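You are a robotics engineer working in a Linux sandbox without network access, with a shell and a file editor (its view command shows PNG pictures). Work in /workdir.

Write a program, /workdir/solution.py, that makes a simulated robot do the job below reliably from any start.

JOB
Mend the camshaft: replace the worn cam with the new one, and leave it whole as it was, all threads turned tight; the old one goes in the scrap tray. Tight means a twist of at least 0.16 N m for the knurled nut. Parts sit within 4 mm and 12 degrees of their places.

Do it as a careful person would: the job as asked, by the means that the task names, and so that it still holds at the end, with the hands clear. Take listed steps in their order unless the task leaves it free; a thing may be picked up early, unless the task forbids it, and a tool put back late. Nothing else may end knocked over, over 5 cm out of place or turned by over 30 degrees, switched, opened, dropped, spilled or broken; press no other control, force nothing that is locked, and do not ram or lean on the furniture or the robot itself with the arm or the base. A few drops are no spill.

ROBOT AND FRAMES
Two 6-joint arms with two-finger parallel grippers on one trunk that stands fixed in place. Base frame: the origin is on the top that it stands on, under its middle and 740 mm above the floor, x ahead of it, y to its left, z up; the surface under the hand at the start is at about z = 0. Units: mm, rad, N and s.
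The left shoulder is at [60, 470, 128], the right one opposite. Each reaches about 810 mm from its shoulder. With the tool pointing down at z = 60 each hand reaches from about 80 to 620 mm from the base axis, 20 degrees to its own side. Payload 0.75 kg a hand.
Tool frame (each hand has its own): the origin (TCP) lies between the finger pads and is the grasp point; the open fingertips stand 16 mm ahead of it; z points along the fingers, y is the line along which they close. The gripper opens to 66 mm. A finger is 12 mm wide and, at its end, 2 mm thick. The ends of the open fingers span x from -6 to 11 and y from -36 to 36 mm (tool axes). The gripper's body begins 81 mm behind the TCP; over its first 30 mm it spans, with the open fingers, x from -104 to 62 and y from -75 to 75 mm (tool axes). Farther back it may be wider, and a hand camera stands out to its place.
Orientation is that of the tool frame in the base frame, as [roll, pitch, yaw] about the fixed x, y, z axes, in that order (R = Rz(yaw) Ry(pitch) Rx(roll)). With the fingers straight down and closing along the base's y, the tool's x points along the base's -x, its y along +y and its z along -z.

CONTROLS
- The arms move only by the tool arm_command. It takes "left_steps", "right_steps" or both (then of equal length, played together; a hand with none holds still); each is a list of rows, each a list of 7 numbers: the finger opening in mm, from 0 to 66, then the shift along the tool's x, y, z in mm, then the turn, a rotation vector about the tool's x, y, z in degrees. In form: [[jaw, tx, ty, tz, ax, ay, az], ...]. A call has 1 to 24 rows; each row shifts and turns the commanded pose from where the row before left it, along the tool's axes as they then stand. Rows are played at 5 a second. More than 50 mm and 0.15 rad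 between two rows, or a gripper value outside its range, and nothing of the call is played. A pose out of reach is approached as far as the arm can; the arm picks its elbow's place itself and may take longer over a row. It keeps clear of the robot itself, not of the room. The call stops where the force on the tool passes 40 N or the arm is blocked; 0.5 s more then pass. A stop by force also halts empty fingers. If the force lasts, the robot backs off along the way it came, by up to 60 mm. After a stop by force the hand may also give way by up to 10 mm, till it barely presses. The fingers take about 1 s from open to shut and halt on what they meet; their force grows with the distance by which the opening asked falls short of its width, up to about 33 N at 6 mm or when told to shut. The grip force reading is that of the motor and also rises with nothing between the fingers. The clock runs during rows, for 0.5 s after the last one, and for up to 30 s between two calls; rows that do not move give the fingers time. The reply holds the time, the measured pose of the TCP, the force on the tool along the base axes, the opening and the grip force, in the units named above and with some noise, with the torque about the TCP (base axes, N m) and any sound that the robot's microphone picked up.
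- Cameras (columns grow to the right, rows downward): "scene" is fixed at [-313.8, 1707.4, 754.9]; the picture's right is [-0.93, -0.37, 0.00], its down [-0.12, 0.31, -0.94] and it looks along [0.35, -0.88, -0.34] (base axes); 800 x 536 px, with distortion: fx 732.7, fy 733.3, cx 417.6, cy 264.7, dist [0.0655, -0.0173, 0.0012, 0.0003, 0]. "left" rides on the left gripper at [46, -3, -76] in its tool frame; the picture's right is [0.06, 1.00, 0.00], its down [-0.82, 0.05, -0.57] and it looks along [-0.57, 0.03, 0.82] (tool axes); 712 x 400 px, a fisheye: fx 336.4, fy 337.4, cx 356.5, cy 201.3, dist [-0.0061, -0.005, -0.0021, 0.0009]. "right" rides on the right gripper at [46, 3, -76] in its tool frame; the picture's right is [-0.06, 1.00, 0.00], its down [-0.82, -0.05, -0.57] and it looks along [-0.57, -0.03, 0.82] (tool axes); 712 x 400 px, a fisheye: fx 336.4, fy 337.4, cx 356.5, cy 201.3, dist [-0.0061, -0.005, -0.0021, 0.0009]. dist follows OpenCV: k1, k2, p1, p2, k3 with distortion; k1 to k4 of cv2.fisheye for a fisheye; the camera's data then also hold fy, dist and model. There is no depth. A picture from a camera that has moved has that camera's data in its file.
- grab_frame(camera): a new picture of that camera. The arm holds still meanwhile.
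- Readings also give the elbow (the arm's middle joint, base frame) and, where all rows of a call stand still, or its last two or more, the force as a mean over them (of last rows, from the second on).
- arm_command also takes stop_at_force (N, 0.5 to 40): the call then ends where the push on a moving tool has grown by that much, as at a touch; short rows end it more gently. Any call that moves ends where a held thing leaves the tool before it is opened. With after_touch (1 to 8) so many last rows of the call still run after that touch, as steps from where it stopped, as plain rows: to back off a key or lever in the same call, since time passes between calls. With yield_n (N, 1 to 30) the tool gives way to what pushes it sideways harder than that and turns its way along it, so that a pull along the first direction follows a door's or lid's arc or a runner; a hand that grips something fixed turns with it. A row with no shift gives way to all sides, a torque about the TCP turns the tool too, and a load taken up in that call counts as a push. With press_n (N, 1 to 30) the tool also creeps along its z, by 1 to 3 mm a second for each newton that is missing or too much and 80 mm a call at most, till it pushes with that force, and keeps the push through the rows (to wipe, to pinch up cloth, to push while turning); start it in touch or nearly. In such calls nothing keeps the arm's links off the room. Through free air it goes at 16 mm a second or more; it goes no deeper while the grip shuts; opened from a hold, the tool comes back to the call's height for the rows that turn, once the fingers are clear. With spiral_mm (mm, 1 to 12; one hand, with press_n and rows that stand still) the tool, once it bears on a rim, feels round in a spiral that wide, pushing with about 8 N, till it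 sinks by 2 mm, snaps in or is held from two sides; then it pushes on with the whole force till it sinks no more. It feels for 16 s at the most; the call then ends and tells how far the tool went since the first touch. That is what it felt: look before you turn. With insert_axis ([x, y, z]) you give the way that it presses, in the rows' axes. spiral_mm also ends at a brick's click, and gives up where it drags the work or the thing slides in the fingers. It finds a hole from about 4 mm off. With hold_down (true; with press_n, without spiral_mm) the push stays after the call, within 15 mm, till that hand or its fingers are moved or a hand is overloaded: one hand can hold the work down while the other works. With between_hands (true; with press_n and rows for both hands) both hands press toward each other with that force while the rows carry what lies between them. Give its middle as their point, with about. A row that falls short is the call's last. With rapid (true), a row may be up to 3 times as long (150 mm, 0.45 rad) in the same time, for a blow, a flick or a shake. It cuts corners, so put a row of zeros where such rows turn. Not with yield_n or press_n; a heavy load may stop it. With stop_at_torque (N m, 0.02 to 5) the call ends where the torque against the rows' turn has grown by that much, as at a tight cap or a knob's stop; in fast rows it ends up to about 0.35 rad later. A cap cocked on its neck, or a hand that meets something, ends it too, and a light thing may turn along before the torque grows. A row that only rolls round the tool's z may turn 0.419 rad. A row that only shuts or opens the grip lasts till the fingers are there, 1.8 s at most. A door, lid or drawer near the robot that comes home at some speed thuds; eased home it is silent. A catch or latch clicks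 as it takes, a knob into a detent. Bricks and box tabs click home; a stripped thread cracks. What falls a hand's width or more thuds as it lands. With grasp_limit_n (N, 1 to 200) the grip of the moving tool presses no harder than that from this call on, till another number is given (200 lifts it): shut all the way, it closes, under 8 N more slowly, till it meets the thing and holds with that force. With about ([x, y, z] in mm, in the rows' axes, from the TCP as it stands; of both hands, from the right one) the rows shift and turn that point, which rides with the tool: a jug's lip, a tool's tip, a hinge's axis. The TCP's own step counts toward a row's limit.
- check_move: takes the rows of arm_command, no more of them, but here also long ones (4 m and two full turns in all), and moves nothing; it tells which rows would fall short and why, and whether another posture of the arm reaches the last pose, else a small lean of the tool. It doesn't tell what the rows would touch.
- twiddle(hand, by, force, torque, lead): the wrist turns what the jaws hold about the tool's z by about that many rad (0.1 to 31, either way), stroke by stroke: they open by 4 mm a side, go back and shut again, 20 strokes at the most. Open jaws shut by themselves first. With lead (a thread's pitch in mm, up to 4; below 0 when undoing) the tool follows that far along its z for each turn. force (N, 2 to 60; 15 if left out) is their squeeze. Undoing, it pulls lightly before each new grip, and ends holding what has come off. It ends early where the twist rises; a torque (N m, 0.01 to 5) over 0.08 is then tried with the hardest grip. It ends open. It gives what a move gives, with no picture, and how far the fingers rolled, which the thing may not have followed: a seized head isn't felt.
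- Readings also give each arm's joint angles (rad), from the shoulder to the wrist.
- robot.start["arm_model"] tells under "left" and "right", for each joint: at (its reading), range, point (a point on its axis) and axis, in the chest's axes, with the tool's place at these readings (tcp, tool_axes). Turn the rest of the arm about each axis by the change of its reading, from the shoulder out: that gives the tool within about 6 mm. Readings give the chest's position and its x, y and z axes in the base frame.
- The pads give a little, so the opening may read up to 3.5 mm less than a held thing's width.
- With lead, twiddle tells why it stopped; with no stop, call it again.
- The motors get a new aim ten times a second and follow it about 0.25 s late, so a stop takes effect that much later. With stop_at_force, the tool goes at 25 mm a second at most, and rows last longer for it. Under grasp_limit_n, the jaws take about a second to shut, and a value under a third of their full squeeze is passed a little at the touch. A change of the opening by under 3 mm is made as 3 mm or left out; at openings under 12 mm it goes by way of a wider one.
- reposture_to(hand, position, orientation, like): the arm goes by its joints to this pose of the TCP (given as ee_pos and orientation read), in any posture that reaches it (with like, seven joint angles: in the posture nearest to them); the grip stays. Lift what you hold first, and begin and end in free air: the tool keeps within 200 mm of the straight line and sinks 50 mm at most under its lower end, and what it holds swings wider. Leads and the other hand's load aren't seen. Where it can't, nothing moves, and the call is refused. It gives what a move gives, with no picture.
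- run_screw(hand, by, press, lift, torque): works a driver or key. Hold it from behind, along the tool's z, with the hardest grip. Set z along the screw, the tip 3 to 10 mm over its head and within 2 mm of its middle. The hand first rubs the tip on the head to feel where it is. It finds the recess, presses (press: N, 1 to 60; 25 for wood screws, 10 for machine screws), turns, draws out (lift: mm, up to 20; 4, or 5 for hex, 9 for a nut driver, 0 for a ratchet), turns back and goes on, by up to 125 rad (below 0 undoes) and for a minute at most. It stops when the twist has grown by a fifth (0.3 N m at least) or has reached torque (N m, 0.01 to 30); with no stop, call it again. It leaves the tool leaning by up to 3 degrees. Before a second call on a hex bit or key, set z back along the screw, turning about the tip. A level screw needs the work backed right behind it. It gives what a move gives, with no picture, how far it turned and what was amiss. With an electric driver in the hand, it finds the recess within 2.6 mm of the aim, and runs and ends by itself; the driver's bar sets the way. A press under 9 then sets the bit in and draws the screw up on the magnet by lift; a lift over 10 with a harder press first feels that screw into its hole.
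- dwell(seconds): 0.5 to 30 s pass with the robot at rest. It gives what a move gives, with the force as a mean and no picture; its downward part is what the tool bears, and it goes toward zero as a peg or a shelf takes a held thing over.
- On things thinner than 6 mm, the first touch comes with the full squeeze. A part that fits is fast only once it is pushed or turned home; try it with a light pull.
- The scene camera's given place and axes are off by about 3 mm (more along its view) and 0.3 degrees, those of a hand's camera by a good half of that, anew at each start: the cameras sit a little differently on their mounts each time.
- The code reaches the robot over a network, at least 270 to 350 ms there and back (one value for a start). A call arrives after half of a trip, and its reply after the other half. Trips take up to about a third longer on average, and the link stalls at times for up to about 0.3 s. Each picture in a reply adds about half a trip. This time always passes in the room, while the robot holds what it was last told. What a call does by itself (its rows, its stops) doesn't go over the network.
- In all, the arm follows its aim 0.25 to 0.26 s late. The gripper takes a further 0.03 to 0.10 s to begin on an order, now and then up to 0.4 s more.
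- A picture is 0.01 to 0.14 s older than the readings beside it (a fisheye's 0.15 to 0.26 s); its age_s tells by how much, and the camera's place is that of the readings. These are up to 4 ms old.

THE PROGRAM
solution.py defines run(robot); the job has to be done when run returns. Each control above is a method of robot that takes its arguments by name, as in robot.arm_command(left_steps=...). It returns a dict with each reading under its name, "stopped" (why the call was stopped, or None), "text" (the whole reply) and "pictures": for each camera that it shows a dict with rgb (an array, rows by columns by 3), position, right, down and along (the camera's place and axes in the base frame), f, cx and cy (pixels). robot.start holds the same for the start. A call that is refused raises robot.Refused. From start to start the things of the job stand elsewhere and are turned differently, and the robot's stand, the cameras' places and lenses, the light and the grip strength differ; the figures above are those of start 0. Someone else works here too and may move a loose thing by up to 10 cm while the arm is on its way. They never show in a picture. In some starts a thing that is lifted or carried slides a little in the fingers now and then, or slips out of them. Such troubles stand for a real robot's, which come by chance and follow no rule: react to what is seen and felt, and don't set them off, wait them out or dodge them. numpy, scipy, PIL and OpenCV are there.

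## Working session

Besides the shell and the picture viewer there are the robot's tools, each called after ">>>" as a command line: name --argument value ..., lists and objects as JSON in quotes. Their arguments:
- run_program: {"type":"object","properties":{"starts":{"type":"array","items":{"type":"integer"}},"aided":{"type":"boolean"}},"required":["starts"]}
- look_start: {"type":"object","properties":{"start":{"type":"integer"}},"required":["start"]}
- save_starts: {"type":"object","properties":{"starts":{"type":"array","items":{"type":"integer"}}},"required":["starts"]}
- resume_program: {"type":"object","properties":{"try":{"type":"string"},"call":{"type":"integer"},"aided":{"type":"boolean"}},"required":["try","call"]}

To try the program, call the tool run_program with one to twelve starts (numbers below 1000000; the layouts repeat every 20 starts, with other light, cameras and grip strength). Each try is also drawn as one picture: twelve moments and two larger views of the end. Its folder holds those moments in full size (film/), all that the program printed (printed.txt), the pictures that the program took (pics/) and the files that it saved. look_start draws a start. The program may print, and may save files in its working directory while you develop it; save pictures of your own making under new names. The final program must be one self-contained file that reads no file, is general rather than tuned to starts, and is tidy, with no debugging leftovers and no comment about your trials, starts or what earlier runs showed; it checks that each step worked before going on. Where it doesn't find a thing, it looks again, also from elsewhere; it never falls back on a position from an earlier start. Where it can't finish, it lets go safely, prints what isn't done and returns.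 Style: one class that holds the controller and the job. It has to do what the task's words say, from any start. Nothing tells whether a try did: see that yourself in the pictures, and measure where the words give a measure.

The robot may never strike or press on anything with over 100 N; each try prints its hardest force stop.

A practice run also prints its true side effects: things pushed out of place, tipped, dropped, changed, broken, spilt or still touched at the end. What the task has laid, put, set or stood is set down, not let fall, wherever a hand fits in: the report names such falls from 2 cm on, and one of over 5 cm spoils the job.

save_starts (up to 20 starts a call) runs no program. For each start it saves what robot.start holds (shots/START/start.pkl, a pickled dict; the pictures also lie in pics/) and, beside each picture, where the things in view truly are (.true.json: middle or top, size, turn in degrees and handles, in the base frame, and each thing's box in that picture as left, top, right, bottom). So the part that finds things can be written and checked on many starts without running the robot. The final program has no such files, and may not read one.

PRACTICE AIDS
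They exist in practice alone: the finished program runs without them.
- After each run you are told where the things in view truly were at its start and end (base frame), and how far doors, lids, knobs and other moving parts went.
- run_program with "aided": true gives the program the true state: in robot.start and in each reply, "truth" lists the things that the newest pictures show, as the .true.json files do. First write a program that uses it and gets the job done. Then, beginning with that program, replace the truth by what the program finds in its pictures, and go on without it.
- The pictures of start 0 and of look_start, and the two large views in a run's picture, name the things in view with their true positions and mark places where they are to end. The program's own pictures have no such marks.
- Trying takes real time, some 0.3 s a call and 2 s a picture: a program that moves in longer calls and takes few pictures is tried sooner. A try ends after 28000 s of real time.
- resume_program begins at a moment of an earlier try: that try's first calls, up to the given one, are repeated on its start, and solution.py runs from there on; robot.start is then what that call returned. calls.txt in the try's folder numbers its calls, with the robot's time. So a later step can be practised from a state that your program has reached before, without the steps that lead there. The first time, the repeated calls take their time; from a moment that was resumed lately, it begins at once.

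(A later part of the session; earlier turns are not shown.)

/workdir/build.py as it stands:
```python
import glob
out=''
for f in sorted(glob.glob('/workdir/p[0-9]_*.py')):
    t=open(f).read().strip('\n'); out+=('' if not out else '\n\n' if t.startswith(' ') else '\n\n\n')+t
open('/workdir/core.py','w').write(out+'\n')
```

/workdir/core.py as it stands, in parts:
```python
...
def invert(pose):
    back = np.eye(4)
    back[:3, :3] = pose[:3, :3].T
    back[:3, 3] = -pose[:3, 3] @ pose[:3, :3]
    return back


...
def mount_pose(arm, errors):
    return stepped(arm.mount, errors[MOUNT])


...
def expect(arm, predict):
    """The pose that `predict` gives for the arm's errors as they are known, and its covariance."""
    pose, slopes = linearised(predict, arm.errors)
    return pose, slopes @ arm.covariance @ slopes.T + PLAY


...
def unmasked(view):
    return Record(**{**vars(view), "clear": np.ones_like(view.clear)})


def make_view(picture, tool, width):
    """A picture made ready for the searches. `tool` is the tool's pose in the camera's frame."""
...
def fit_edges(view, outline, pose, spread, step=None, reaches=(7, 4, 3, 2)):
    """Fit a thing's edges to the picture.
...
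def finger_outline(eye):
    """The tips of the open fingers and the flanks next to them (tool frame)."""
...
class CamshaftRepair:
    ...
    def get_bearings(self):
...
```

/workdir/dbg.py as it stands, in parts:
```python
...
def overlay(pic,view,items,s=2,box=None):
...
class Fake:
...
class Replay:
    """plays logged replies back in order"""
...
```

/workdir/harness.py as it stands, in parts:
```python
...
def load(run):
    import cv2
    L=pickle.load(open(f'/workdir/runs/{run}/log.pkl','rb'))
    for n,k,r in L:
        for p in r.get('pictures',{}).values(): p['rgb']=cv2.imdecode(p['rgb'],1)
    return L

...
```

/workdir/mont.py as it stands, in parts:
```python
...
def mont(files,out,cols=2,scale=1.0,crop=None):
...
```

```bash
cd /workdir && for s in 20 25 34; do echo "=== $s"; cat runs/015_start$s/out.txt | cut -c1-170 | tail -75; done
```

```text
=== 20
#71 139s   centre_on_nut left 162.7
#71     slide left (0 0 183.2 136) 20 -> True [ 0.2 -0.  -0.5][ 0.1  0.1 -0.2] F[-2  5 -3]
#72   grasp left nut None -> True w 32.8
#73   roll left 2.8 -> True q6 2.79 T -0.02 (-1 -1 184.9 95)
#74   release left -> None 
#75   roll left -2.8 -> True q6 -2.79 T 0.0 (-0 -1 185.4 135)
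#76 150s   centre_on_nut left 163.8
#76     slide left (0 0 184.3 135) 20 -> True [ 0.7  0.  -0.1][0.  0.2 0. ] F[ 0 -3  1]
#77   grasp left nut None -> True w 33.0
#78   roll left 2.8 -> True q6 2.80 T 0.04 (-1 0 184.1 95)
#79   slide left (-1 0 193.1 95) 30 False -> True [ 1.2 -0.2 -0.6][-0.   0.2 -0.1] F[-2  4 -5]
#80   slide left (-1 0 210.1 95) -> True [ 1.2 -0.3 -0.4][ 0.   0.  -0.2] F[-1  3 -4]
#81 160s set_down left
#81   choose_spot left None None -> (-75 165 0.0 -60) 
#81   travel left (-75 165 120.5 -60) -> None [-0.6 -0.8 -0.8][0.  0.2 0.1]
#84     sight_load view -> None [-0.8 -0.1 19.6][-0.1  2.1  0.1] fit 49 0.68 [ 0.8 -0.1  0.9][ 0.1  2.1 -0.1]
#84 167s   lay left (-75 165 0.0 -60)
#84     move_load left (-75 165 0.0 -60) 14.0 120 -> -1.1 [-2.5 -0.7 -1.1][0.  0.3 0.2] F[ 0 -1  3]
#85     move_load left (-75 165 0.0 -60) -3.0 40 False -> 2.4 [ 0.6 -0.6  2.4][-0.  -0.1  0.2] F[-3  5 19]
#86     release left -> None 
#87     slide left (-81 163 63.9 -60) 100 -> True [-1.4  1.1  0.2][-0.1 -0.  -0.3] F[ 0  0 -6]
#88 174s take_off yellow cam
#88 174s   reach_down_shaft yellow cam
#88     travel left (-20 -11 219.0 30) -> None [-0.4  0.6  2. ][ 0.1 -0.1 -0.1]
#91     sight_housing view -> True  fit 114 0.86 [-0.1  0.   0.4][-0.  -0.1  0. ]
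#91     slide left (2 1 209.0 30) -> True [-0.5 -1.4  0.7][-0.1 -0.  -0.2] F[ 4 -7  2]
#92     slide left (2 1 174.0 30) 100 -> True [-0.6 -0.8 -2.2][ 0.3 -0.  -0.2] F[ 1 -2  3]
#93     slide left (2 1 162.0 30) 40 -> True [ 0.6 -0.5  2.6][-0.  -0.1 -0. ] F[ 1 -1  3]
#94   grasp left yellow cam (-2 1 19.0 150) -> True w 44.8
#95   move_load left (0 0 143.0 -120) 190.0 50 False -> -1.5 [ 0.6  0.5 -1.5][-0.3  0.2  0.1] F[ 1 -1 -4]
#96 189s set_down left
#96   choose_spot left None None -> (-150 105 0.0 120) 
#96   travel left (-150 103 119.0 -90) -> None [0.5 0.6 2.2][0.  0.3 0. ]
#99     sight_load view -> None [ 2.   0.1 13. ][ -1.6  -0.2 148.8] fit 64 0.73 [-0.  -0.1  6. ][0.4 1.1 1.2]
#99 196s   lay left (-150 105 0.0 120)
#99     move_load left (-150 105 0.0 120) 14.0 120 -> -0.6 [ 0.7  0.5 -0.6][-0.  -0.  -0.1] F[0 0 4]
#100     move_load left (-150 105 0.0 120) -3.0 40 False -> 8.5 [0.3 1.5 8.5][-0.   0.3  1.1] F[ 1 -2 -2]
#102     slide left (-152 102 63.4 -90) 100 -> True [0.9 0.1 0.4][-0.1 -0.2 -0. ] F[ 1  0 -5]
#103   choose_spot left None None -> (-180 165 0.0 120) 
#103   travel left (-180 163 112.9 -91) -> None [ 1.4 -1.4 -1.5][-0.  -0.  -0.2]
#105     sight_load view -> None [ 1.9  0.1 13. ][ -1.7  -0.  148.9] fit 64 0.73 [-0.1  0.  -0. ][-0.1  0.1 -0. ]
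#105 205s   lay left (-180 165 0.0 120)
#105     move_load left (-180 165 0.0 120) 14.0 120 -> 0.5 [-0.5  0.3  0.5][ 0.1 -0.2 -0.5] F[0 0 3]
#106     move_load left (-180 165 0.0 120) -3.0 40 False -> 8.7 [-0.   0.2  8.7][-0.  -0.3  1.3] F[-1  4  0]
#108     slide left (-180 163 63.7 -90) 100 -> True [-1.1  0.6 -0.2][-0.2 -0.1 -0.3] F[ 0 -1 -6]
#109   choose_spot left None None -> (-210 105 0.0 120) 
#109   travel left (-210 103 112.9 -91) -> None [-0.4  0.8 -0.2][ 0.  -0.2 -0.1]
#111     sight_load view -> None [ 2.1  0.1 12.8][ -1.5   0.2 148.9] fit 65 0.74 [ 0.1 -0.1  0.2][-0.2 -0.2 -0. ]
#111 214s   lay left (-210 105 0.0 120)
#111     move_load left (-210 105 0.0 120) 14.0 120 -> -0.1 [-0.3  0.2 -0.1][ 0.1 -0.1 -0.3] F[0 0 3]
#112     move_load left (-210 105 0.0 120) -3.0 40 False -> 8.1 [0.9 0.  8.1][0.2 0.2 0.3] F[ 0  4 -1]
#114     slide left (-211 104 62.9 -91) 100 -> True [-2.9 -0.9 -0.4][-0.1  0.1  0. ] F[ 0  0 -5]
#115   choose_spot left None None -> (-120 45 0.0 30) 
#115   travel left (-122 45 112.8 179) -> None [-0.2 -0.6 -0.5][-0.1  0.2  0.1]
#117     sight_load view -> None [ 2.1  0.1 12.8][ -1.4   0.6 149. ] fit 71 0.81 [ 0. -0.  0.][-0.3  0.  -0.1]
#117 225s   lay left (-120 45 0.0 30)
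#117     move_load left (-120 45 0.0 30) 14.0 120 -> -0.5 [ 1.1  0.8 -0.5][ 0.1 -0.1  0.2] F[1 0 3]
#118     move_load left (-120 45 0.0 30) -3.0 40 False -> 8.2 [0.5 0.7 8.2][-0.3 -0.  -0.2] F[-2 11 31]
#119     slide left (-122 46 62.9 179) 100 -> True [-0.1  0.2  1. ][0.2 0.1 0.2] F[ 0 -1 -6]
#120   choose_spot left None None -> (-240 165 0.0 120) 
#120   travel left (-240 163 112.8 -91) -> None [2.1 0.5 0.8][0.1 0.2 0.1]
#122     sight_load view -> None [ 1.9  0.2 12.8][ -0.2   0.3 149.4] fit 66 0.75 [-0.2  0.   0. ][ 0.  -0.9 -0.4]
#122 234s   lay left (-240 165 0.0 120)
#122     move_load left (-240 165 0.0 120) 14.0 120 -> 0.5 [-0.2  0.5  0.5][ 0.3  0.1 -0. ] F[ 1 -1  3]
#123     move_load left (-240 165 0.0 120) -3.0 40 False -> 8.5 [-0.1  1.5  8.5][0.3 0.2 0.7] F[ 0  2 -1]
#125     slide left (-241 162 63.3 -90) 100 -> True [ 0.5 -0.3  0.7][ 0.   0.2 -0.2] F[ 1  0 -4]
Traceback (most recent call last):
  File "<string>", line 28, in main
  File "solution.py", line 7, in body
    for p in j.upper_parts: j.take_off(p); j.set_down(L)
                                           ~~~~~~~~~~^^^
  File "<string>", line 18, in g
  File "<string>", line 1071, in set_down
<run_path>.Stuck: the yellow cam could not be set down

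=== 25
#54   release left -> None 
#55   roll left -2.8 -> True q6 -2.79 T -0.03 (1 -1 178.9 132)
#56 110s   centre_on_nut left 159.3
#56   grasp left nut None -> True w 32.4
#57   roll left 2.8 -> True q6 2.79 T -0.03 (1 -0 179.9 91)
#58   release left -> None 
#59   roll left -2.8 -> True q6 -2.78 T -0.02 (1 -2 177.7 132)
#60 121s   centre_on_nut left 160.5
#60     slide left (0 0 181.0 132) 20 -> True [ 0.3 -0.2  0.5][ 0.  -0.2  0.2] F[ 2 -6 -1]
#61   grasp left nut None -> True w 33.1
#62   roll left 2.8 -> True q6 2.79 T -0.06 (1 1 184.2 92)
#63   release left -> None 
#64   roll left -2.8 -> True q6 -2.79 T -0.01 (-0 1 185.9 132)
#65 132s   centre_on_nut left 161.6
#65     slide left (0 0 182.1 132) 20 -> True [ 0.1  0.1 -2.9][-0.2  0.5  0.2] F[0 1 2]
#66   grasp left nut None -> True w 32.8
#67   roll left 2.8 -> True q6 2.79 T -0.03 (1 -0 183.6 92)
#68   release left -> None 
#69   roll left -2.8 -> True q6 -2.79 T -0.01 (0 -1 177.9 132)
#70 145s   centre_on_nut left 162.7
#70     slide left (0 0 183.2 132) 20 -> True [-0.4 -0.  -3.7][0.  0.3 0.3] F[  5 -14   4]
#71   grasp left nut None -> True w 32.8
#72   roll left 2.8 -> True q6 2.80 T -0.07 (0 1 188.6 92)
#73   release left -> None 
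#74   roll left -2.8 -> True q6 -2.79 T 0.0 (-0 1 189.4 132)
#75 158s   centre_on_nut left 163.8
#75     slide left (0 0 184.3 132) 20 -> True [-0.2 -0.2 -0.4][ 0.   0.3 -0. ] F[-1  4  0]
#76   grasp left nut None -> True w 33.1
#77   roll left 2.8 -> True q6 2.79 T -0.06 (1 0 183.5 92)
#78   slide left (1 0 192.5 92) 30 False -> True [0.1 0.2 0.4][ 0.1 -0.  -0.1] F[-4 12 -6]
#79   slide left (1 0 209.5 92) -> True [-0.5  0.3  0.2][ 0.1  0.1 -0.1] F[-5 12 -6]
#80 168s set_down left
#80   choose_spot left None None -> (-75 195 0.0 -60) 
#80   travel left (-75 195 120.5 -60) -> None [ 0.8 -0.4 -0.2][-0.1 -0.1  0. ]
#83     sight_load view -> None [-0.2 -0.1 20.6][-0.1  1.9  0.2] fit 49 0.68 [ 0.2 -0.1 -0.1][ 0.1  1.9 -0.2]
#83 175s   lay left (-75 195 0.0 -60)
#83     move_load left (-75 195 0.0 -60) 14.0 120 -> 0.1 [-0.1  0.2  0.1][0.1 0.1 0.4] F[0 0 3]
#84     move_load left (-75 195 0.0 -60) -3.0 40 False -> 3.3 [ 0.7 -0.5  3.3][-0.  -0.2 -0.2] F[-2  5 18]
#85     release left -> None 
#86     slide left (-77 194 62.9 -60) 100 -> True [-1.1 -0.6 -1.8][ 0.1 -0.1  0. ] F[-1 -1 -6]
#87 183s take_off yellow cam
#87 183s   reach_down_shaft yellow cam
#87     travel left (-20 -11 219.0 30) -> None [-0.2  0.5  0.3][ 0.1 -0.1 -0.1]
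#90     sight_housing view -> True  fit 114 0.84 [ 0.3  0.3 -0.1][-0.1  0.1 -0. ]
#90     slide left (2 1 209.0 30) -> True [ 0.4 -0.3  0.2][-0.2 -0.1  0.2] F[  6 -17   4]
#91     slide left (2 1 174.0 30) 100 -> True [-0.   1.7  0.2][-0.2 -0.   0.2] F[  6 -13   2]
#92     slide left (2 1 162.0 30) 40 -> True [0.1 0.2 2.7][ 0.1 -0.   0.1] F[0 1 0]
#93   grasp left yellow cam (-2 1 19.0 150) -> True w 44.9
#94   move_load left (0 0 143.0 -120) 190.0 50 False -> -0.4 [ 0.2 -0.  -0.4][ 0.1 -0.1 -0.1] F[-5 11 -5]
#95 199s set_down left
#95   choose_spot left None None -> (-60 270 0.0 150) 
#95   travel left (-59 268 119.0 -60) -> None [ 0.   0.7 -2. ][-0.1 -0.2  0. ]
#97     sight_load view -> None [ 1.1  0.  16. ][ -1.2  -0.4 153.5] fit 66 0.76 [-0.8  0.4  3. ][ 0.5  0.8 -3.5]
#97 203s   lay left (-60 270 0.0 150)
#97     move_load left (-60 270 0.0 150) 14.0 120 -> 1.0 [-0.2 -0.9  1. ][0.1 0.  0. ] F[ 1 -1  3]
#98     move_load left (-60 270 0.0 150) -3.0 40 False -> 4.5 [-0.5  0.5  4.5][0.1 0.2 0.1] F[-4  6 28]
#99     release left -> None 
#100     slide left (-54 271 62.8 -57) 100 -> True [-1.1 -0.6 -1.1][ 0.1 -0.2  0.1] F[ 1 -1 -5]
#101 210s take_off upper spacer
#101 210s   reach_down_shaft upper spacer
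#101     travel left (-23 0 219.0 0) -> None [-0.  -0.1  1.8][-0.2  0.1 -0.3]
#104     sight_housing view -> True  fit 131 0.89 [0.1 0.5 0.1][-0.1  0.   0. ]
#104     slide left (2 0 209.0 0) -> True [-0.2 -2.   1.8][ 0.3  0.  -0.1] F[-4 11 -5]
#105     slide left (2 0 164.0 0) 100 -> True [-0.2 -0.7 -0.5][ 0. -0. -0.] F[  5 -13   3]
#106     slide left (2 0 152.0 0) 40 -> True [0.1 0.2 2.6][-0.3  0.   0. ] F[  5 -13   3]
#107   grasp left upper spacer (2 0 19.0 0) -> False w 65.9
Traceback (most recent call last):
  File "<string>", line 28, in main
  File "solution.py", line 7, in body
    for p in j.upper_parts: j.take_off(p); j.set_down(L)
                            ~~~~~~~~~~^^^
  File "<string>", line 18, in g
  File "<string>", line 1125, in take_off
<run_path>.Stuck: the upper spacer could not be gripped on the shaft

=== 34
#31 set_jaw left 22 -> None w 22.5
#32 slide left (2 0 196.0 0) -> True [-0.5  0.1  2.1][-0.3  0.  -0.1] F[ 2 -9  2]
#33 slide left (2 0 184.0 0) 20 False -> True [-0.3  0.2 -7.7][ 0.9 -0.3 -0.2] F[ 1 -4 12]
TIPTOUCH 18.709394038298257
#34 slide left (2 0 215.0 0) -> True [-0.7 -0.8  0.1][-0.1 -0.  -0.2] F[-2  9 -4]
#35 62s undo_nut 
#35 62s   reach_down_shaft nut
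#35     travel left (-25 0 220.5 0) -> None [-0.1 -0.4  2. ][-0.  -0.  -0.1]
#37     sight_housing view -> True  fit 138 0.94 [ 0.1 -0.6  0.9][-0.   0.3 -0.1]
#37     slide left (0 0 210.5 0) -> True [-0.4 -0.8  0.1][ 0.3 -0.1 -0.1] F[0 0 3]
#38     slide left (0 0 188.5 0) 100 -> True [-0.5 -0.1  0.2][ 0.1 -0.1 -0.1] F[ 1 -4  2]
#39     slide left (0 0 176.5 0) 40 -> True [-0.1  0.2 -0.7][ 0.2 -0.1 -0.2] F[ 1 -2  4]
#40   roll left -2.8 -> True q6 -2.79 T 0.0 (0 1 174.9 121)
#41 71s   centre_on_nut left 156.0
#41     slide left (0 0 176.5 121) 20 -> True [ 0.4 -0.3  0.8][0.  0.1 0.2] F[ 0  4 -3]
#42   grasp left nut None -> True w 33.2
#43   roll left 2.8 -> True q6 2.80 T -0.07 (1 -0 176.9 82)
#44   release left -> None 
#45   roll left -2.8 -> True q6 -2.79 T 0.0 (0 -1 177.8 121)
#46 83s   centre_on_nut left 157.1
#46     slide left (0 0 177.6 121) 20 -> True [0.5 0.3 0.7][-0.1  0.1 -0.2] F[ 0 -1 -1]
#47   grasp left nut None -> True w 33.0
#48   roll left 2.8 -> True q6 2.78 T -0.05 (1 0 178.1 81)
#49   release left -> None 
#50   roll left -2.8 -> True q6 -2.79 T 0.02 (1 1 178.3 122)
#51 94s   centre_on_nut left 158.2
#51   grasp left nut None -> True w 33.0
#52   roll left 2.8 -> True q6 2.79 T -0.04 (1 0 179.1 81)
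#53   release left -> None 
#54   roll left -2.8 -> True q6 -2.79 T -0.01 (1 1 178.8 122)
#55 104s   centre_on_nut left 159.3
#55   grasp left nut None -> True w 32.3
#56   roll left 2.8 -> True q6 2.79 T -0.01 (1 1 179.8 81)
#57   release left -> None 
#58   roll left -2.8 -> True q6 -2.79 T 0.01 (0 1 179.0 122)
#59 114s   centre_on_nut left 160.5
#59     slide left (0 0 181.0 122) 20 -> True [-0.  -0.7 -1.3][ 0.   0.2 -0.3] F[-1  7 -3]
#60   grasp left nut None -> True w 33.1
#61   roll left 2.8 -> True q6 2.79 T -0.05 (1 -0 183.9 81)
#62   release left -> None 
#63   roll left -2.8 -> True q6 -2.80 T -0.01 (-0 -1 183.6 121)
#64 126s   centre_on_nut left 161.6
#64     slide left (0 0 182.1 121) 20 -> True [ 0.5  0.5 -0.5][-0.1  0.3 -0.3] F[ 0 -1  1]
#65   grasp left nut None -> True w 33.0
#66   roll left 2.8 -> True q6 2.79 T -0.02 (0 -0 183.4 81)
#67   release left -> None 
#68   roll left -2.8 -> True q6 -2.79 T -0.04 (0 0 182.6 122)
#69 137s   centre_on_nut left 162.7
#69   grasp left nut None -> True w 32.3
#70   roll left 2.8 -> True q6 2.79 T -0.04 (1 0 183.3 81)
#71   release left -> None 
#72   roll left -2.8 -> True q6 -2.79 T -0.07 (0 0 182.6 121)
#73 147s   centre_on_nut left 163.8
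#73     slide left (0 0 184.3 121) 20 -> True [-0.4 -0.5  0.6][ 0.  -0.1 -0.3] F[ 0  1 -1]
#74   grasp left nut None -> True w 33.2
#75   roll left 2.8 -> True q6 2.79 T -0.03 (1 0 185.8 81)
#76   slide left (1 0 194.8 81) 30 False -> True [ 0.8 -0.2  0.6][-0.   0.1 -0.2] F[ 0  1 -3]
#77   slide left (1 0 211.8 81) -> True [ 0.6 -0.2  1.2][-0.1  0.1 -0. ] F[ 0  2 -5]
#78 157s set_down left
#78   choose_spot left None None -> (-30 180 0.0 -90) 
Traceback (most recent call last):
  File "<string>", line 28, in main
  File "solution.py", line 6, in body
    j.undo_nut(); j.set_down(L)
                  ~~~~~~~~~~^^^
  File "<string>", line 18, in g
  File "<string>", line 1063, in set_down
  File "<string>", line 18, in g
  File "<string>", line 816, in travel
  File "<string>", line 18, in g
  File "<string>", line 770, in slide
  File "<string>", line 748, in follow
  File "<string>", line 729, in command
<run_path>.Dropped
```

```bash
cd /workdir && cat dbg.py mont.py; ls runs/015_start20; ls runs
```

```text
from core import *
import core
from mont import mont
np.set_printoptions(precision=2,suppress=True,linewidth=220)
def overlay(pic,view,items,s=2,box=None):
    im=pic['rgb'][...,::-1].copy()
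    im[cv2.morphologyEx(view.clear,cv2.MORPH_GRADIENT,np.ones((2,2)))>0]=(255,0,255)
    im=cv2.resize(im,None,fx=s,fy=s,interpolation=cv2.INTER_CUBIC)
    for pose,pts,col in items:
        for u in project(view,carry(pose,pts)):
            if abs(u).max()<3000: cv2.circle(im,tuple(np.round(((u+.5)*s-.5)*16).astype(int)),16,col,-1,cv2.LINE_AA,4)
    if box is not None:
        c=project(view,box[0][:3,3]); x,y=int(np.clip(c[0]-box[1]/2,0,712-box[1])*s),int(np.clip(c[1]-box[2]/2,0,400-box[2])*s); im=im[y:y+int(box[2]*s),x:x+int(box[1]*s)]
    return im
def outl(outline,pose): return np.vstack([e[0] for e in outline(invert(pose)[:3,3])])
def campose(p): return framed(p['position'],[p['right'],p['down'],p['along']])
class Fake:
    def __init__(s,start): s.start=start

class EndOfLog(Exception): pass
class Replay:
    """plays logged replies back in order"""
    class Refused(Exception): pass
    def __init__(s,L): s.L=L; s.i=0; s.start=L[0][2]
    def __getattr__(s,name):
        def call(**kw):
            s.i+=1
            if s.i>=len(s.L): raise EndOfLog
            assert s.L[s.i][0]==name,(s.i,s.L[s.i][0],name)
            return s.L[s.i][2]
        return call
import pickle
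LAY=pickle.load(open('/workdir/layouts.pkl','rb'))
def true_place(t,shaft):
    """truth record -> pose in the housing frame"""
    if 'top' in t: return upright(t['top'][0]-shaft[0],t['top'][1]-shaft[1],0,np.radians(t['yaw']))
    a=np.radians(t['yaw']-90*(t['name']!='scrap tray')); c=np.array(t['centre'],float)-[shaft[0],shaft[1],0]
    if t['name'].endswith('cam'): c[:2]-=4*np.array([np.cos(a),np.sin(a)])
    return upright(c[0],c[1],c[2]-t['size'][2]/2,a)
def shaft_of(run): return np.array(LAY[int(run.split('start')[1])%20]['cam switch housing']['centre'][:2])-[12,0]
def fmt(b): return '%s %s'%(np.round(b[:3],1),np.round(np.degrees(b[3:]),1))
import cv2,numpy as np,sys,glob
def mont(files,out,cols=2,scale=1.0,crop=None):
    ims=[]
    for f in files:
        im=cv2.imread(f) if isinstance(f,str) else f
        if crop: im=im[crop[1]:crop[3],crop[0]:crop[2]]
        im=cv2.resize(im,None,fx=scale,fy=scale,interpolation=cv2.INTER_CUBIC if scale>1 else cv2.INTER_AREA)
        if isinstance(f,str): cv2.putText(im,f.split('/')[-1],(3,14),0,0.5,(255,255,0),1)
        ims.append(im)
    h=max(i.shape[0] for i in ims); w=max(i.shape[1] for i in ims)
    ims=[cv2.copyMakeBorder(i,0,h-i.shape[0],0,w-i.shape[1],0) for i in ims]
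    while len(ims)%cols: ims.append(ims[0]*0)
    cv2.imwrite(out,np.vstack([np.hstack(ims[i:i+cols]) for i in range(0,len(ims),cols)]))
if __name__=='__main__':
    mont(sys.argv[4:],sys.argv[1],int(sys.argv[2]),float(sys.argv[3]))
calls.txt
film
film.png
log.pkl
out.txt
pics
printed.txt
solution.py
002_start0
003_start0
004_start0
005_start0
006_start0
007_start0
008_start21
008_start42
008_start63
009_start20
009_start25
009_start28
009_start33
010_start20
010_start25
010_start28
010_start33
011_start34
012_start20
013_start20
014_start20
014_start25
014_start34
015_start20
015_start25
015_start34
```

```bash
cd /workdir && grep -B3 TIPTOUCH runs/015_start*/out.txt | cut -c1-170; tail -5 runs/015_start34/calls.txt | cut -c1-250; cat runs/015_start34/printed.txt | tail -20
```

```text
runs/015_start20/out.txt-#31 set_jaw left 22 -> None w 21.6
runs/015_start20/out.txt-#32 slide left (2 0 196.0 0) -> True [ 0.9 -0.7 -3.6][0.1 0.  0. ] F[ 1 -2  2]
runs/015_start20/out.txt-#33 slide left (2 0 184.0 0) 20 False -> True [ 1.  -0.4 -7.5][ 0.8 -0.4  0.1] F[-1 -3 18]
runs/015_start20/out.txt:TIPTOUCH 18.455283493689052
--
runs/015_start25/out.txt-#31 set_jaw left 22 -> None w 22.2
runs/015_start25/out.txt-#32 slide left (2 0 196.0 0) -> True [ 0.8 -0.2  1. ][-0.3  0.1 -0. ] F[  6 -15   5]
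runs/015_start25/out.txt-#33 slide left (2 0 184.0 0) 20 False -> True [ 0.8  0.2 -6.3][ 0.6 -0.2 -0.1] F[  6 -14   8]
runs/015_start25/out.txt:TIPTOUCH 17.32393871810038
--
runs/015_start34/out.txt-#31 set_jaw left 22 -> None w 22.5
runs/015_start34/out.txt-#32 slide left (2 0 196.0 0) -> True [-0.5  0.1  2.1][-0.3  0.  -0.1] F[ 2 -9  2]
runs/015_start34/out.txt-#33 slide left (2 0 184.0 0) 20 False -> True [-0.3  0.2 -7.7][ 0.9 -0.3 -0.2] F[ 1 -4 12]
runs/015_start34/out.txt:TIPTOUCH 18.709394038298257
76 155.6 s arm_command
77 157.2 s arm_command
78 163.1 s arm_command
79 165.3 s arm_command
80 166.3 s reposture_to
  File "<string>", line 729, in command
<run_path>.Dropped
```

View /workdir/runs/015_start34/film.png

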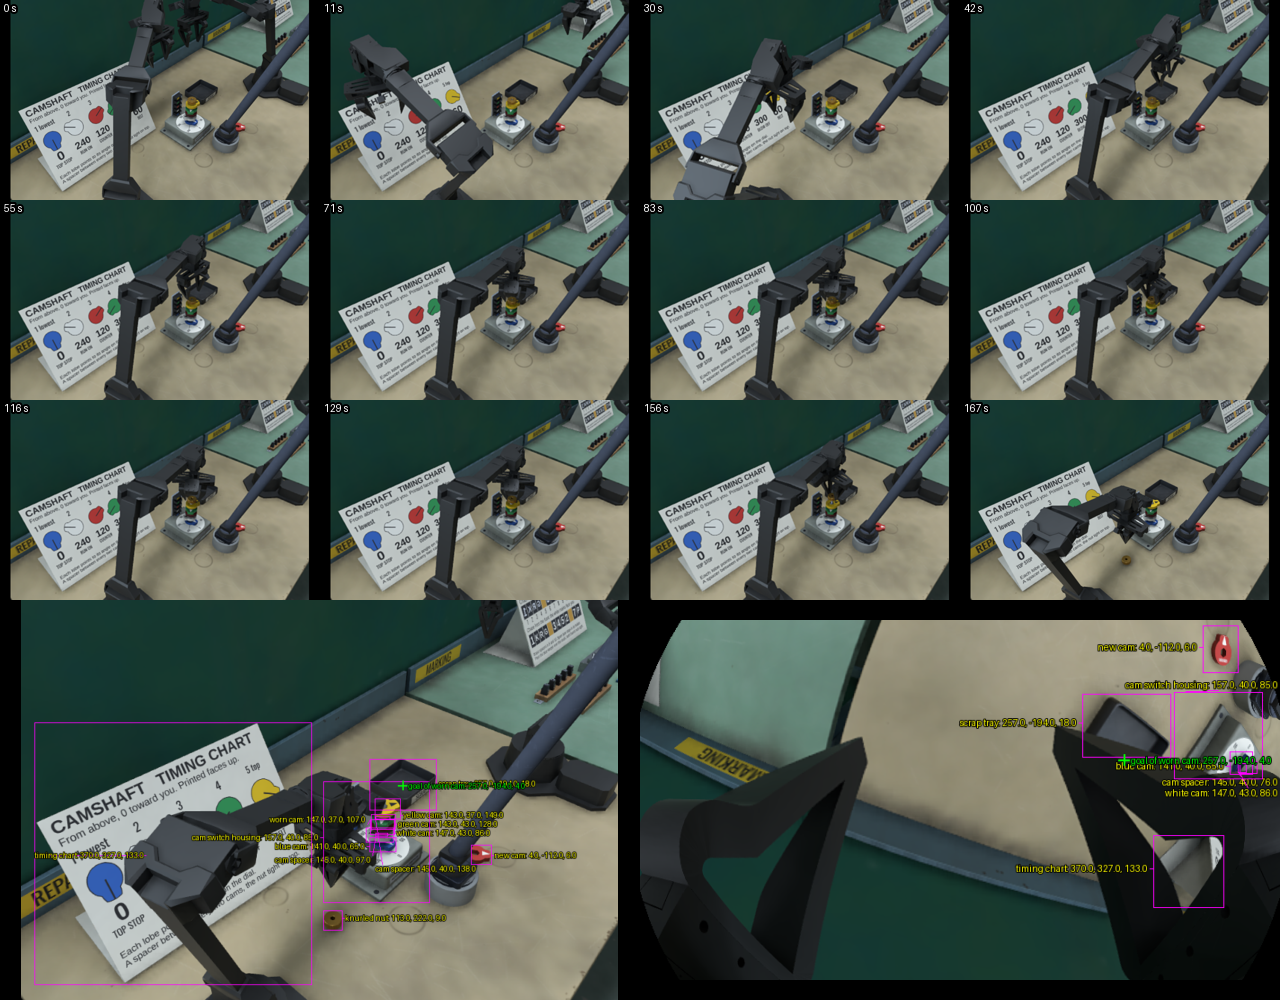

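```bash
cd /workdir && python3 -c "
from harness import *
L=load('015_start34')
for i in range(77,len(L)):
    n,k,r=L[i]; print(i,n,{a:b for a,b in k.items() if 'steps' not in a}, len(k.get('left_steps',[]))); print(r['text'][:900]); print([x for x in r if x not in L[5][2]])
L=load('015_start25')
for i in range(106,len(L)):
    n,k,r=L[i]; print(i,n,r['left_width'],r['left_finger_force'],r['stopped'])
"
```

```text
77 arm_command {} 4
time: 157.2
left_ee_pos: [154.5, 45.1, 208.4]
left_orientation: [-3.107, 0.049, -1.721]
left_contact_force: [-0.4, 2.4, -4.8]
left_torque: [-0.23, -0.05, 0.01]
left_width: 33.2
left_finger_force: 33.2
left_joint angles: [1.375, 0.286, 0.0, 1.255, -0.051, 1.634, 2.793]
left_elbow: [88.1, 331.0, 398.9]
right_ee_pos: [250.3, -476.0, 326.1]
right_orientation: [-3.127, -0.061, -2.642]
right_contact_force: [-0.3, 0.6, 0.1]
right_torque: [0.01, 0.01, -0.02]
right_width: 66.0
right_finger_force: 0.0
right_joint angles: [0.012, -0.468, 0.0, 1.689, -0.045, 1.967, -0.506]
right_elbow: [-22.0, -471.0, 422.9]
left joints allow a turn about the tool's z of: [5.76, -0.175]
chest position: [0.1, 0.1, 128.0]
chest axes: [[1.0, 0.0, 0.0], [0.0, 1.0, 0.0], [0.0, 0.0, 1.0]]
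["left joints allow a turn about the tool's z of"]
78 arm_command {} 24
time: 163.1
left_ee_pos: [125.4, 226.7, 211.0]
left_orientation: [3.096, -0.052, 1.576]
left_contact_force: [0.8, -6.1, 1.4]
left_torque: [0.2, 0.07, 0.02]
left_width: 33.2
left_finger_force: 33.0
left_joint angles: [1.353, -0.325, 0.0, 1.965, -0.056, 1.543, -0.211]
left_elbow: [52.0, 508.1, 431.0]
right_ee_pos: [250.3, -476.0, 326.1]
right_orientation: [-3.127, -0.061, -2.642]
right_contact_force: [0.1, 0.5, -0.2]
right_torque: [0.01, 0.0, 0.02]
right_width: 66.0
right_finger_force: 0.1
right_joint angles: [0.012, -0.468, 0.0, 1.689, -0.045, 1.967, -0.506]
right_elbow: [-22.0, -471.0, 422.9]
left joints allow a turn about the tool's z of: [2.793, -3.142]
chest position: [0.1, 0.1, 128.0]
chest axes: [[1.0, 0.0, 0.0], [0.0, 1.0, 0.0], [0.0, 0.0, 1.0]]
["left joints allow a turn about the tool's z of"]
79 arm_command {} 5
time: 165.3
left_ee_pos: [123.6, 226.7, 122.1]
left_orientation: [3.102, -0.045, 1.55]
left_contact_force: [-1.2, 0.6, -0.1]
left_torque: [0.04, -0.12, -0.02]
left_width: 0.0
left_finger_force: 24.6
left_joint angles: [1.354, -0.262, 0.0, 2.215, -0.052, 1.225, -0.22]
left_elbow: [56.1, 490.0, 433.1]
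right_ee_pos: [250.3, -476.0, 326.1]
right_orientation: [-3.127, -0.061, -2.64]
right_contact_force: [-1.0, -0.8, 0.0]
right_torque: [-0.01, -0.03, 0.02]
right_width: 66.0
right_finger_force: 0.0
right_joint angles: [0.012, -0.468, 0.0, 1.689, -0.045, 1.967, -0.506]
right_elbow: [-22.0, -471.0, 422.9]
left joints allow a turn about the tool's z of: [2.793, -3.142]
chest position: [0.1, 0.1, 128.0]
chest axes: [[1.0, 0.0, 0.0], [0.0, 1.0, 0.0], [0.0, 0.0, 1.0]]
heard: thud
stopped in row 5 (left hand): the held thing left the tool; the commanded pose is now the measured one
["left joints allow a turn about the tool's z of", 'heard', 'stopped in row 5 (left hand)']
80 reposture_to {'hand': 'left', 'position': [124.33900731255994, 224.42438936649768, 126.89963190816613], 'orientation': [3.0980233716152688, -0.029233826250823602, 1.5471680541078827], 'like': [1.3547041315160258, -0.26151532406346556, 0.0, 2.2138626783315365, -0.05221983494746399, 1.2250427102453005, -0.21992637158941597]} 0
time: 166.3
left_ee_pos: [123.6, 226.8, 122.1]
left_orientation: [3.103, -0.045, 1.55]
left_contact_force: [0.8, -2.8, -0.9]
left_torque: [0.05, 0.03, 0.06]
left_width: 0.0
left_finger_force: 24.3
left_joint angles: [1.353, -0.262, 0.0, 2.215, -0.052, 1.225, -0.222]
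left_elbow: [56.1, 490.0, 433.1]
right_ee_pos: [250.3, -476.0, 326.1]
right_orientation: [-3.127, -0.061, -2.642]
right_contact_force: [-0.8, -0.4, -0.2]
right_torque: [0.01, 0.01, -0.01]
right_width: 66.0
right_finger_force: 0.1
right_joint angles: [0.012, -0.468, 0.0, 1.689, -0.045, 1.967, -0.506]
right_elbow: [-22.0, -471.0, 422.9]
chest position: [0.1, 0.1, 128.0]
chest axes: [[1.0, 0.0, 0.0], [0.0, 1.0, 0.0], [0.0, 0.0, 1.0]]
[]
106 arm_command 65.9 0.1 None
107 arm_command 51.9 32.9 None
108 arm_command 65.9 0.1 None
```

```bash
cd /workdir && python3 build.py && cat > t2.py <<'E'
from dbg import *
import sys
S=[]
for s in range(20):
    st=pickle.load(open(f'shots/{s}/start.pkl','rb'))
    j=CamshaftRepair(Fake(st))
    for arm in (j.left,j.right):
        pic=st['pictures'][arm.hand]
        view=make_view(pic,invert(arm.mount),66)
        pose,cov=expect(arm,lambda e:invert(mount_pose(arm,e)))
        fit=fit_edges(unmasked(view),finger_outline,pose,cov,reaches=(14,8,4,2))
        loose=fit_edges(unmasked(view),finger_outline,pose,cov+np.diag([25,25,25,0,0,0.]),reaches=(14,8,4,2))
        S.append(np.r_[fit.share,fit.step[:3],loose.step[:3],arm.width])
S=np.array(S); print(S[:8]); ok=S[:,0]>0.7; print(ok.sum(),S[ok].mean(0),S[ok].std(0))
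E
python3 t2.py
```

```text
[[ 1.   -0.8   1.49  1.19 -0.81  1.51  1.22 66.  ]
 [ 1.   -1.06  0.18  0.23 -1.06  0.18  0.24 66.  ]
 [ 0.88 -3.25 -2.27  3.66 -3.29 -2.29  3.79 66.  ]
 [ 0.97  0.06 -2.27  1.74  0.06 -2.3   1.77 66.  ]
 [ 0.88  1.31 -0.32  0.75  1.32 -0.33  0.76 65.9 ]
 [ 0.88 -1.95 -0.22 -0.61 -1.95 -0.22 -0.61 65.9 ]
 [ 0.98  0.14 -1.29 -2.28  0.16 -1.31 -2.32 66.1 ]
 [ 0.97  0.81 -1.11 -0.25  0.81 -1.12 -0.26 66.1 ]]
40 [ 0.93  0.19 -0.33 -0.36  0.2  -0.33 -0.37 65.99] [0.07 1.37 1.32 1.74 1.38 1.34 1.78 0.07]
```

```bash
cd /workdir && grep -h "sight \|sight_housing" runs/015_start*/out.txt | grep -v False | cut -c1-150 | head -60; cat t.py | head -30
```

```text
#8       sight_housing view -> True  fit 111 0.90 [ -3.8 -24.4  21.6][ 1.8  3.2 22.6]
#12     sight_housing view -> True  fit 109 0.86 [ 3.5 -3.4 -0.9][ 0.2 -0.   0. ]
#12     sight_housing view -> True  fit 91 0.75 [-6.9 -2.3 -4.4][0.3 0.4 0.3]
#14     sight_housing view -> True  fit 110 0.93 [ 1.2  0.4 -0.6][0.1 0.1 0.2]
#16     sight_housing view -> True  fit 109 0.89 [ 0.5 -0.6 -0.9][-0.1 -0.   0. ]
#22       sight_housing view -> True  fit 116 0.96 [-5.4 -0.5 -5.4][  0.1   3.  -22.4]
#24     sight_housing view -> True  fit 60 0.74 [7.9 7.4 0.2][ 0.4 -0.4  0.1]
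#24     sight_housing view -> True  fit 116 0.97 [3.7 2.3 2.3][-0.1  0.1  0. ]
#26     sight_housing view -> True  fit 109 0.96 [-1.   0.2  0.1][0.  0.  0.1]
#28     sight_housing view -> True  fit 146 0.95 [ 1.8 -0.5  0.2][-0.4 -0.4  0. ]
#30     sight_housing view -> True  fit 113 0.92 [-0.4  1.9 -0.7][ 0.2 -0.2  0. ]
#30   sight view scrap tray (-24 -88 -1.8 1) 420 -> True  fit 41 0.64 [ 4.5 11.8  2.7][-0.1 -0.1  2.7](176 -235 0.9 -20)
#30   sight view new cam (-24 -88 -1.8 1) 420 -> True  fit 96 0.89 [ 0.8 -0.4  0.8][-0.1  0.  -0.8](-32 -225 -0.9 54)
#37     sight_housing view -> True  fit 133 0.92 [ 0.2 -0.2  0.6][-0.1 -0.   0.1]
#91     sight_housing view -> True  fit 114 0.86 [-0.1  0.   0.4][-0.  -0.1  0. ]
#8       sight_housing view -> True  fit 90 0.77 [  6.4 -10.8  14.2][ 1.7 -2.6 20.8]
#12     sight_housing view -> True  fit 123 0.98 [ 4.4 -5.1 -6.2][ 0.3 -1.4 -0.6]
#12     sight_housing view -> True  fit 83 0.86 [-1.8 -1.5 -0.1][ 0.1  0.  -0. ]
#14     sight_housing view -> True  fit 110 0.92 [-0.1 -0.2 -0.9][ 0.1 -0.2 -0. ]
#16     sight_housing view -> True  fit 98 0.79 [-1.1 -1.5 -0.6][-0.2  0.1 -0.2]
#20       sight_housing view -> True  fit 87 0.83 [ 5.1 -5.6 -3.9][ 0.8 -0.9 -0.5]
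#24     sight_housing view -> True  fit 107 0.86 [-1.8  2.7 -0.7][ 0.4 -0.4  0.1]
#24     sight_housing view -> True  fit 73 0.77 [-0.2  1.1 -0.7][-0.1  0.1 -0.1]
#26     sight_housing view -> True  fit 92 0.94 [ 0.2  0.6 -1.7][-0.1  0.2 -0.1]
#28     sight_housing view -> True  fit 137 0.93 [ 0.7 -0.3 -0.2][-0.4  0.1 -0.2]
#30     sight_housing view -> True  fit 109 0.88 [-0.4  0.2 -0.7][-0.  -0.2 -0. ]
#30   sight view scrap tray (-11 2 -0.7 -1) 420 -> True  fit 76 0.96 [-0.6  5.3  0.1][-0.2  0.1 -1.7](121 -210 -0.6 57)
#30   sight view new cam (-11 2 -0.7 -1) 420 -> True  fit 97 0.90 [-1.3  0.4  1. ][-0.   0.1  0.5](-55 -186 0.3 -96)
#37     sight_housing view -> True  fit 143 0.97 [0.5 1.  0.2][-0.1  0.2 -0. ]
#90     sight_housing view -> True  fit 114 0.84 [ 0.3  0.3 -0.1][-0.1  0.1 -0. ]
#104     sight_housing view -> True  fit 131 0.89 [0.1 0.5 0.1][-0.1  0.   0. ]
#8       sight_housing view -> True  fit 99 0.78 [ -9.6  26.  -19.3][-2.3 -1.4 24.3]
#12     sight_housing view -> True  fit 84 0.92 [-7.9  4.9  2.8][-0.9 -0.3 -0.3]
#12     sight_housing view -> True  fit 96 0.80 [-0.9 -0.7 -1.4][0.  0.2 0.1]
#14     sight_housing view -> True  fit 111 0.97 [ 0.4  0.7 -1.2][-0.2 -0.1  0.1]
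#16     sight_housing view -> True  fit 91 0.75 [-1.3  0.1 -0.7][-0.1  0.2 -0. ]
#20       sight_housing view -> True  fit 103 0.82 [ -5.4 -20.  -16.8][  2.1  -2.4 -34.7]
#24     sight_housing view -> True  fit 50 0.85 [-8.6 -7.1  3.6][ 0.8 -0.4 -0.2]
#24     sight_housing view -> True  fit 126 0.98 [-2.6  0.1 -3.6][ 0.   0.2 -0.5]
#26     sight_housing view -> True  fit 92 0.98 [0.7 0.4 0.3][ 0.1  0.2 -0.1]
#28     sight_housing view -> True  fit 146 0.95 [-1.3 -0.7  0.6][-0.4  0.4 -0.2]
#30     sight_housing view -> True  fit 114 0.88 [ 0.6  1.2 -0.3][-0.  -0.1 -0.2]
#30   sight view scrap tray (67 -41 -2.2 -0) 420 -> True  fit 53 0.84 [-3.9  8.1 -0.2][-0.  -0.3  0.1](113 -234 -2.4 -90)
#30   sight view new cam (67 -41 -2.2 -0) 420 -> True  fit 97 0.90 [-1.8 -0.9  0.8][0.1 0.1 2.2](-138 -150 -1.4 -148)
#37     sight_housing view -> True  fit 138 0.94 [ 0.1 -0.6  0.9][-0.   0.3 -0.1]
from dbg import *
from harness import load
import time,sys
ims=[]
for run in sys.argv[1:]:
    T=LAY[int(run.split('start')[1])%20]; S=shaft_of(run)
    j=CamshaftRepair(Replay(load(run))); t=time.time()
    try: j.get_bearings()
    except Exception as e: print(run,repr(e)); continue
    print(run,len(j.left.sightings),len(j.right.sightings),'%.0fs'%(time.time()-t),*[fmt(between(true_place(T[n],S),th.place)) for n,th in (('scrap tray',j.tray),('new cam',j.new))])
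    im=np.dstack([np.where(j.bare>0,200,np.where(j.room>0,120,0)).astype(np.uint8)]*3)
    for n in ('timing chart','scrap tray','new cam','cam switch housing'):
        if n in T:
            t=T[n]; c=np.array(t.get('centre',t.get('top'))[:2])-S; a=np.radians(t['yaw']-90*(n!='scrap tray')*0); R=np.array([[np.cos(a),-np.sin(a)],[np.sin(a),np.cos(a)]])
            cv2.polylines(im,[np.array([((c+R@(np.array(t['size'][:2])*d/2)+MAP_REACH)/CELL)[::-1] for d in ([1,1],[1,-1],[-1,-1],[-1,1])]).round().astype(int)],True,(0,0,255),1)
    im=cv2.resize(im[::-1,::-1][40:220],None,fx=1.6,fy=1.6); cv2.putText(im,run[4:],(4,16),0,0.6,(0,255,255),1); ims.append(im)
mont(ims,'v/a.png',4)
```

```bash
cd /workdir && cat > t2.py <<'E'
from dbg import *
from harness import load
ims=[]
for run in ('015_start20','015_start25'):
    L=load(run); j=CamshaftRepair(Replay(L)); j.get_bearings(); arm=j.left
    seen=set()
    for i,(n,k,r) in enumerate(L):
        if n=='grab_frame' and k['camera']=='left' and i>30:
            w=r['left_width']
            if round(w/5) in seen: continue
            seen.add(round(w/5))
            pic=r['pictures']['left']; tool=invert(mount_pose(arm,arm.errors)); view=make_view(pic,tool,w)
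            pts=np.vstack([e[0]-[0,np.sign(e[0][0,1])*(33-w/2),0] for e in finger_outline(None)])
            im=overlay(pic,unmasked(view),[(tool,pts,(0,255,0))],s=2)
            ims.append(im[300:700,340:1100]); print(run,i,w)
mont(ims,'v/a.png',2)
E
python3 t2.py
```

```text
Traceback (most recent call last):
  File "/workdir/t2.py", line 9, in <module>
    w=r['left_width']
      ~^^^^^^^^^^^^^^
KeyError: 'left_width'
```

View /workdir/v/a.png

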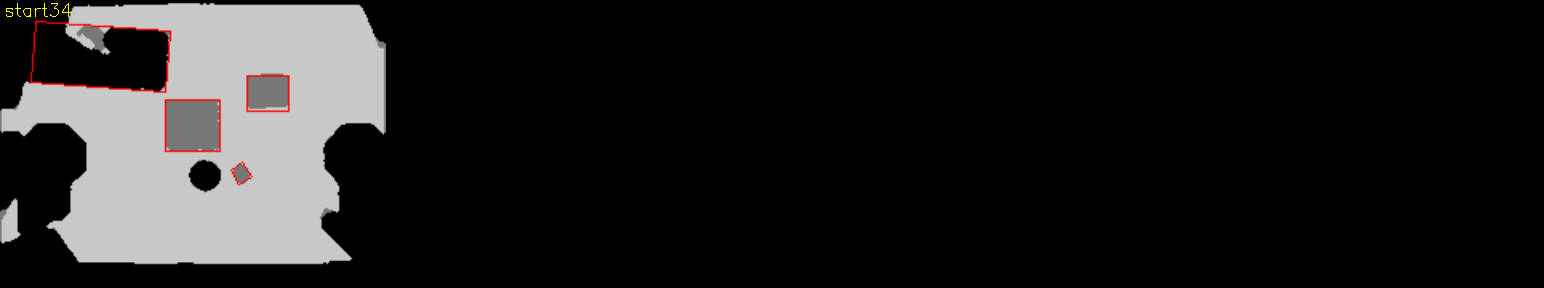

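```bash
cd /workdir && sed -i "s/        if n=='grab_frame' and/        w=r.get('left_width',0) or w\n        if n=='grab_frame' and/; /w=r\['left_width'\]/d" t2.py && python3 t2.py
```

```text
015_start20 36 65.5
015_start20 83 33.0
015_start20 98 44.8
015_start25 36 65.5
015_start25 82 33.1
015_start25 96 44.9
```

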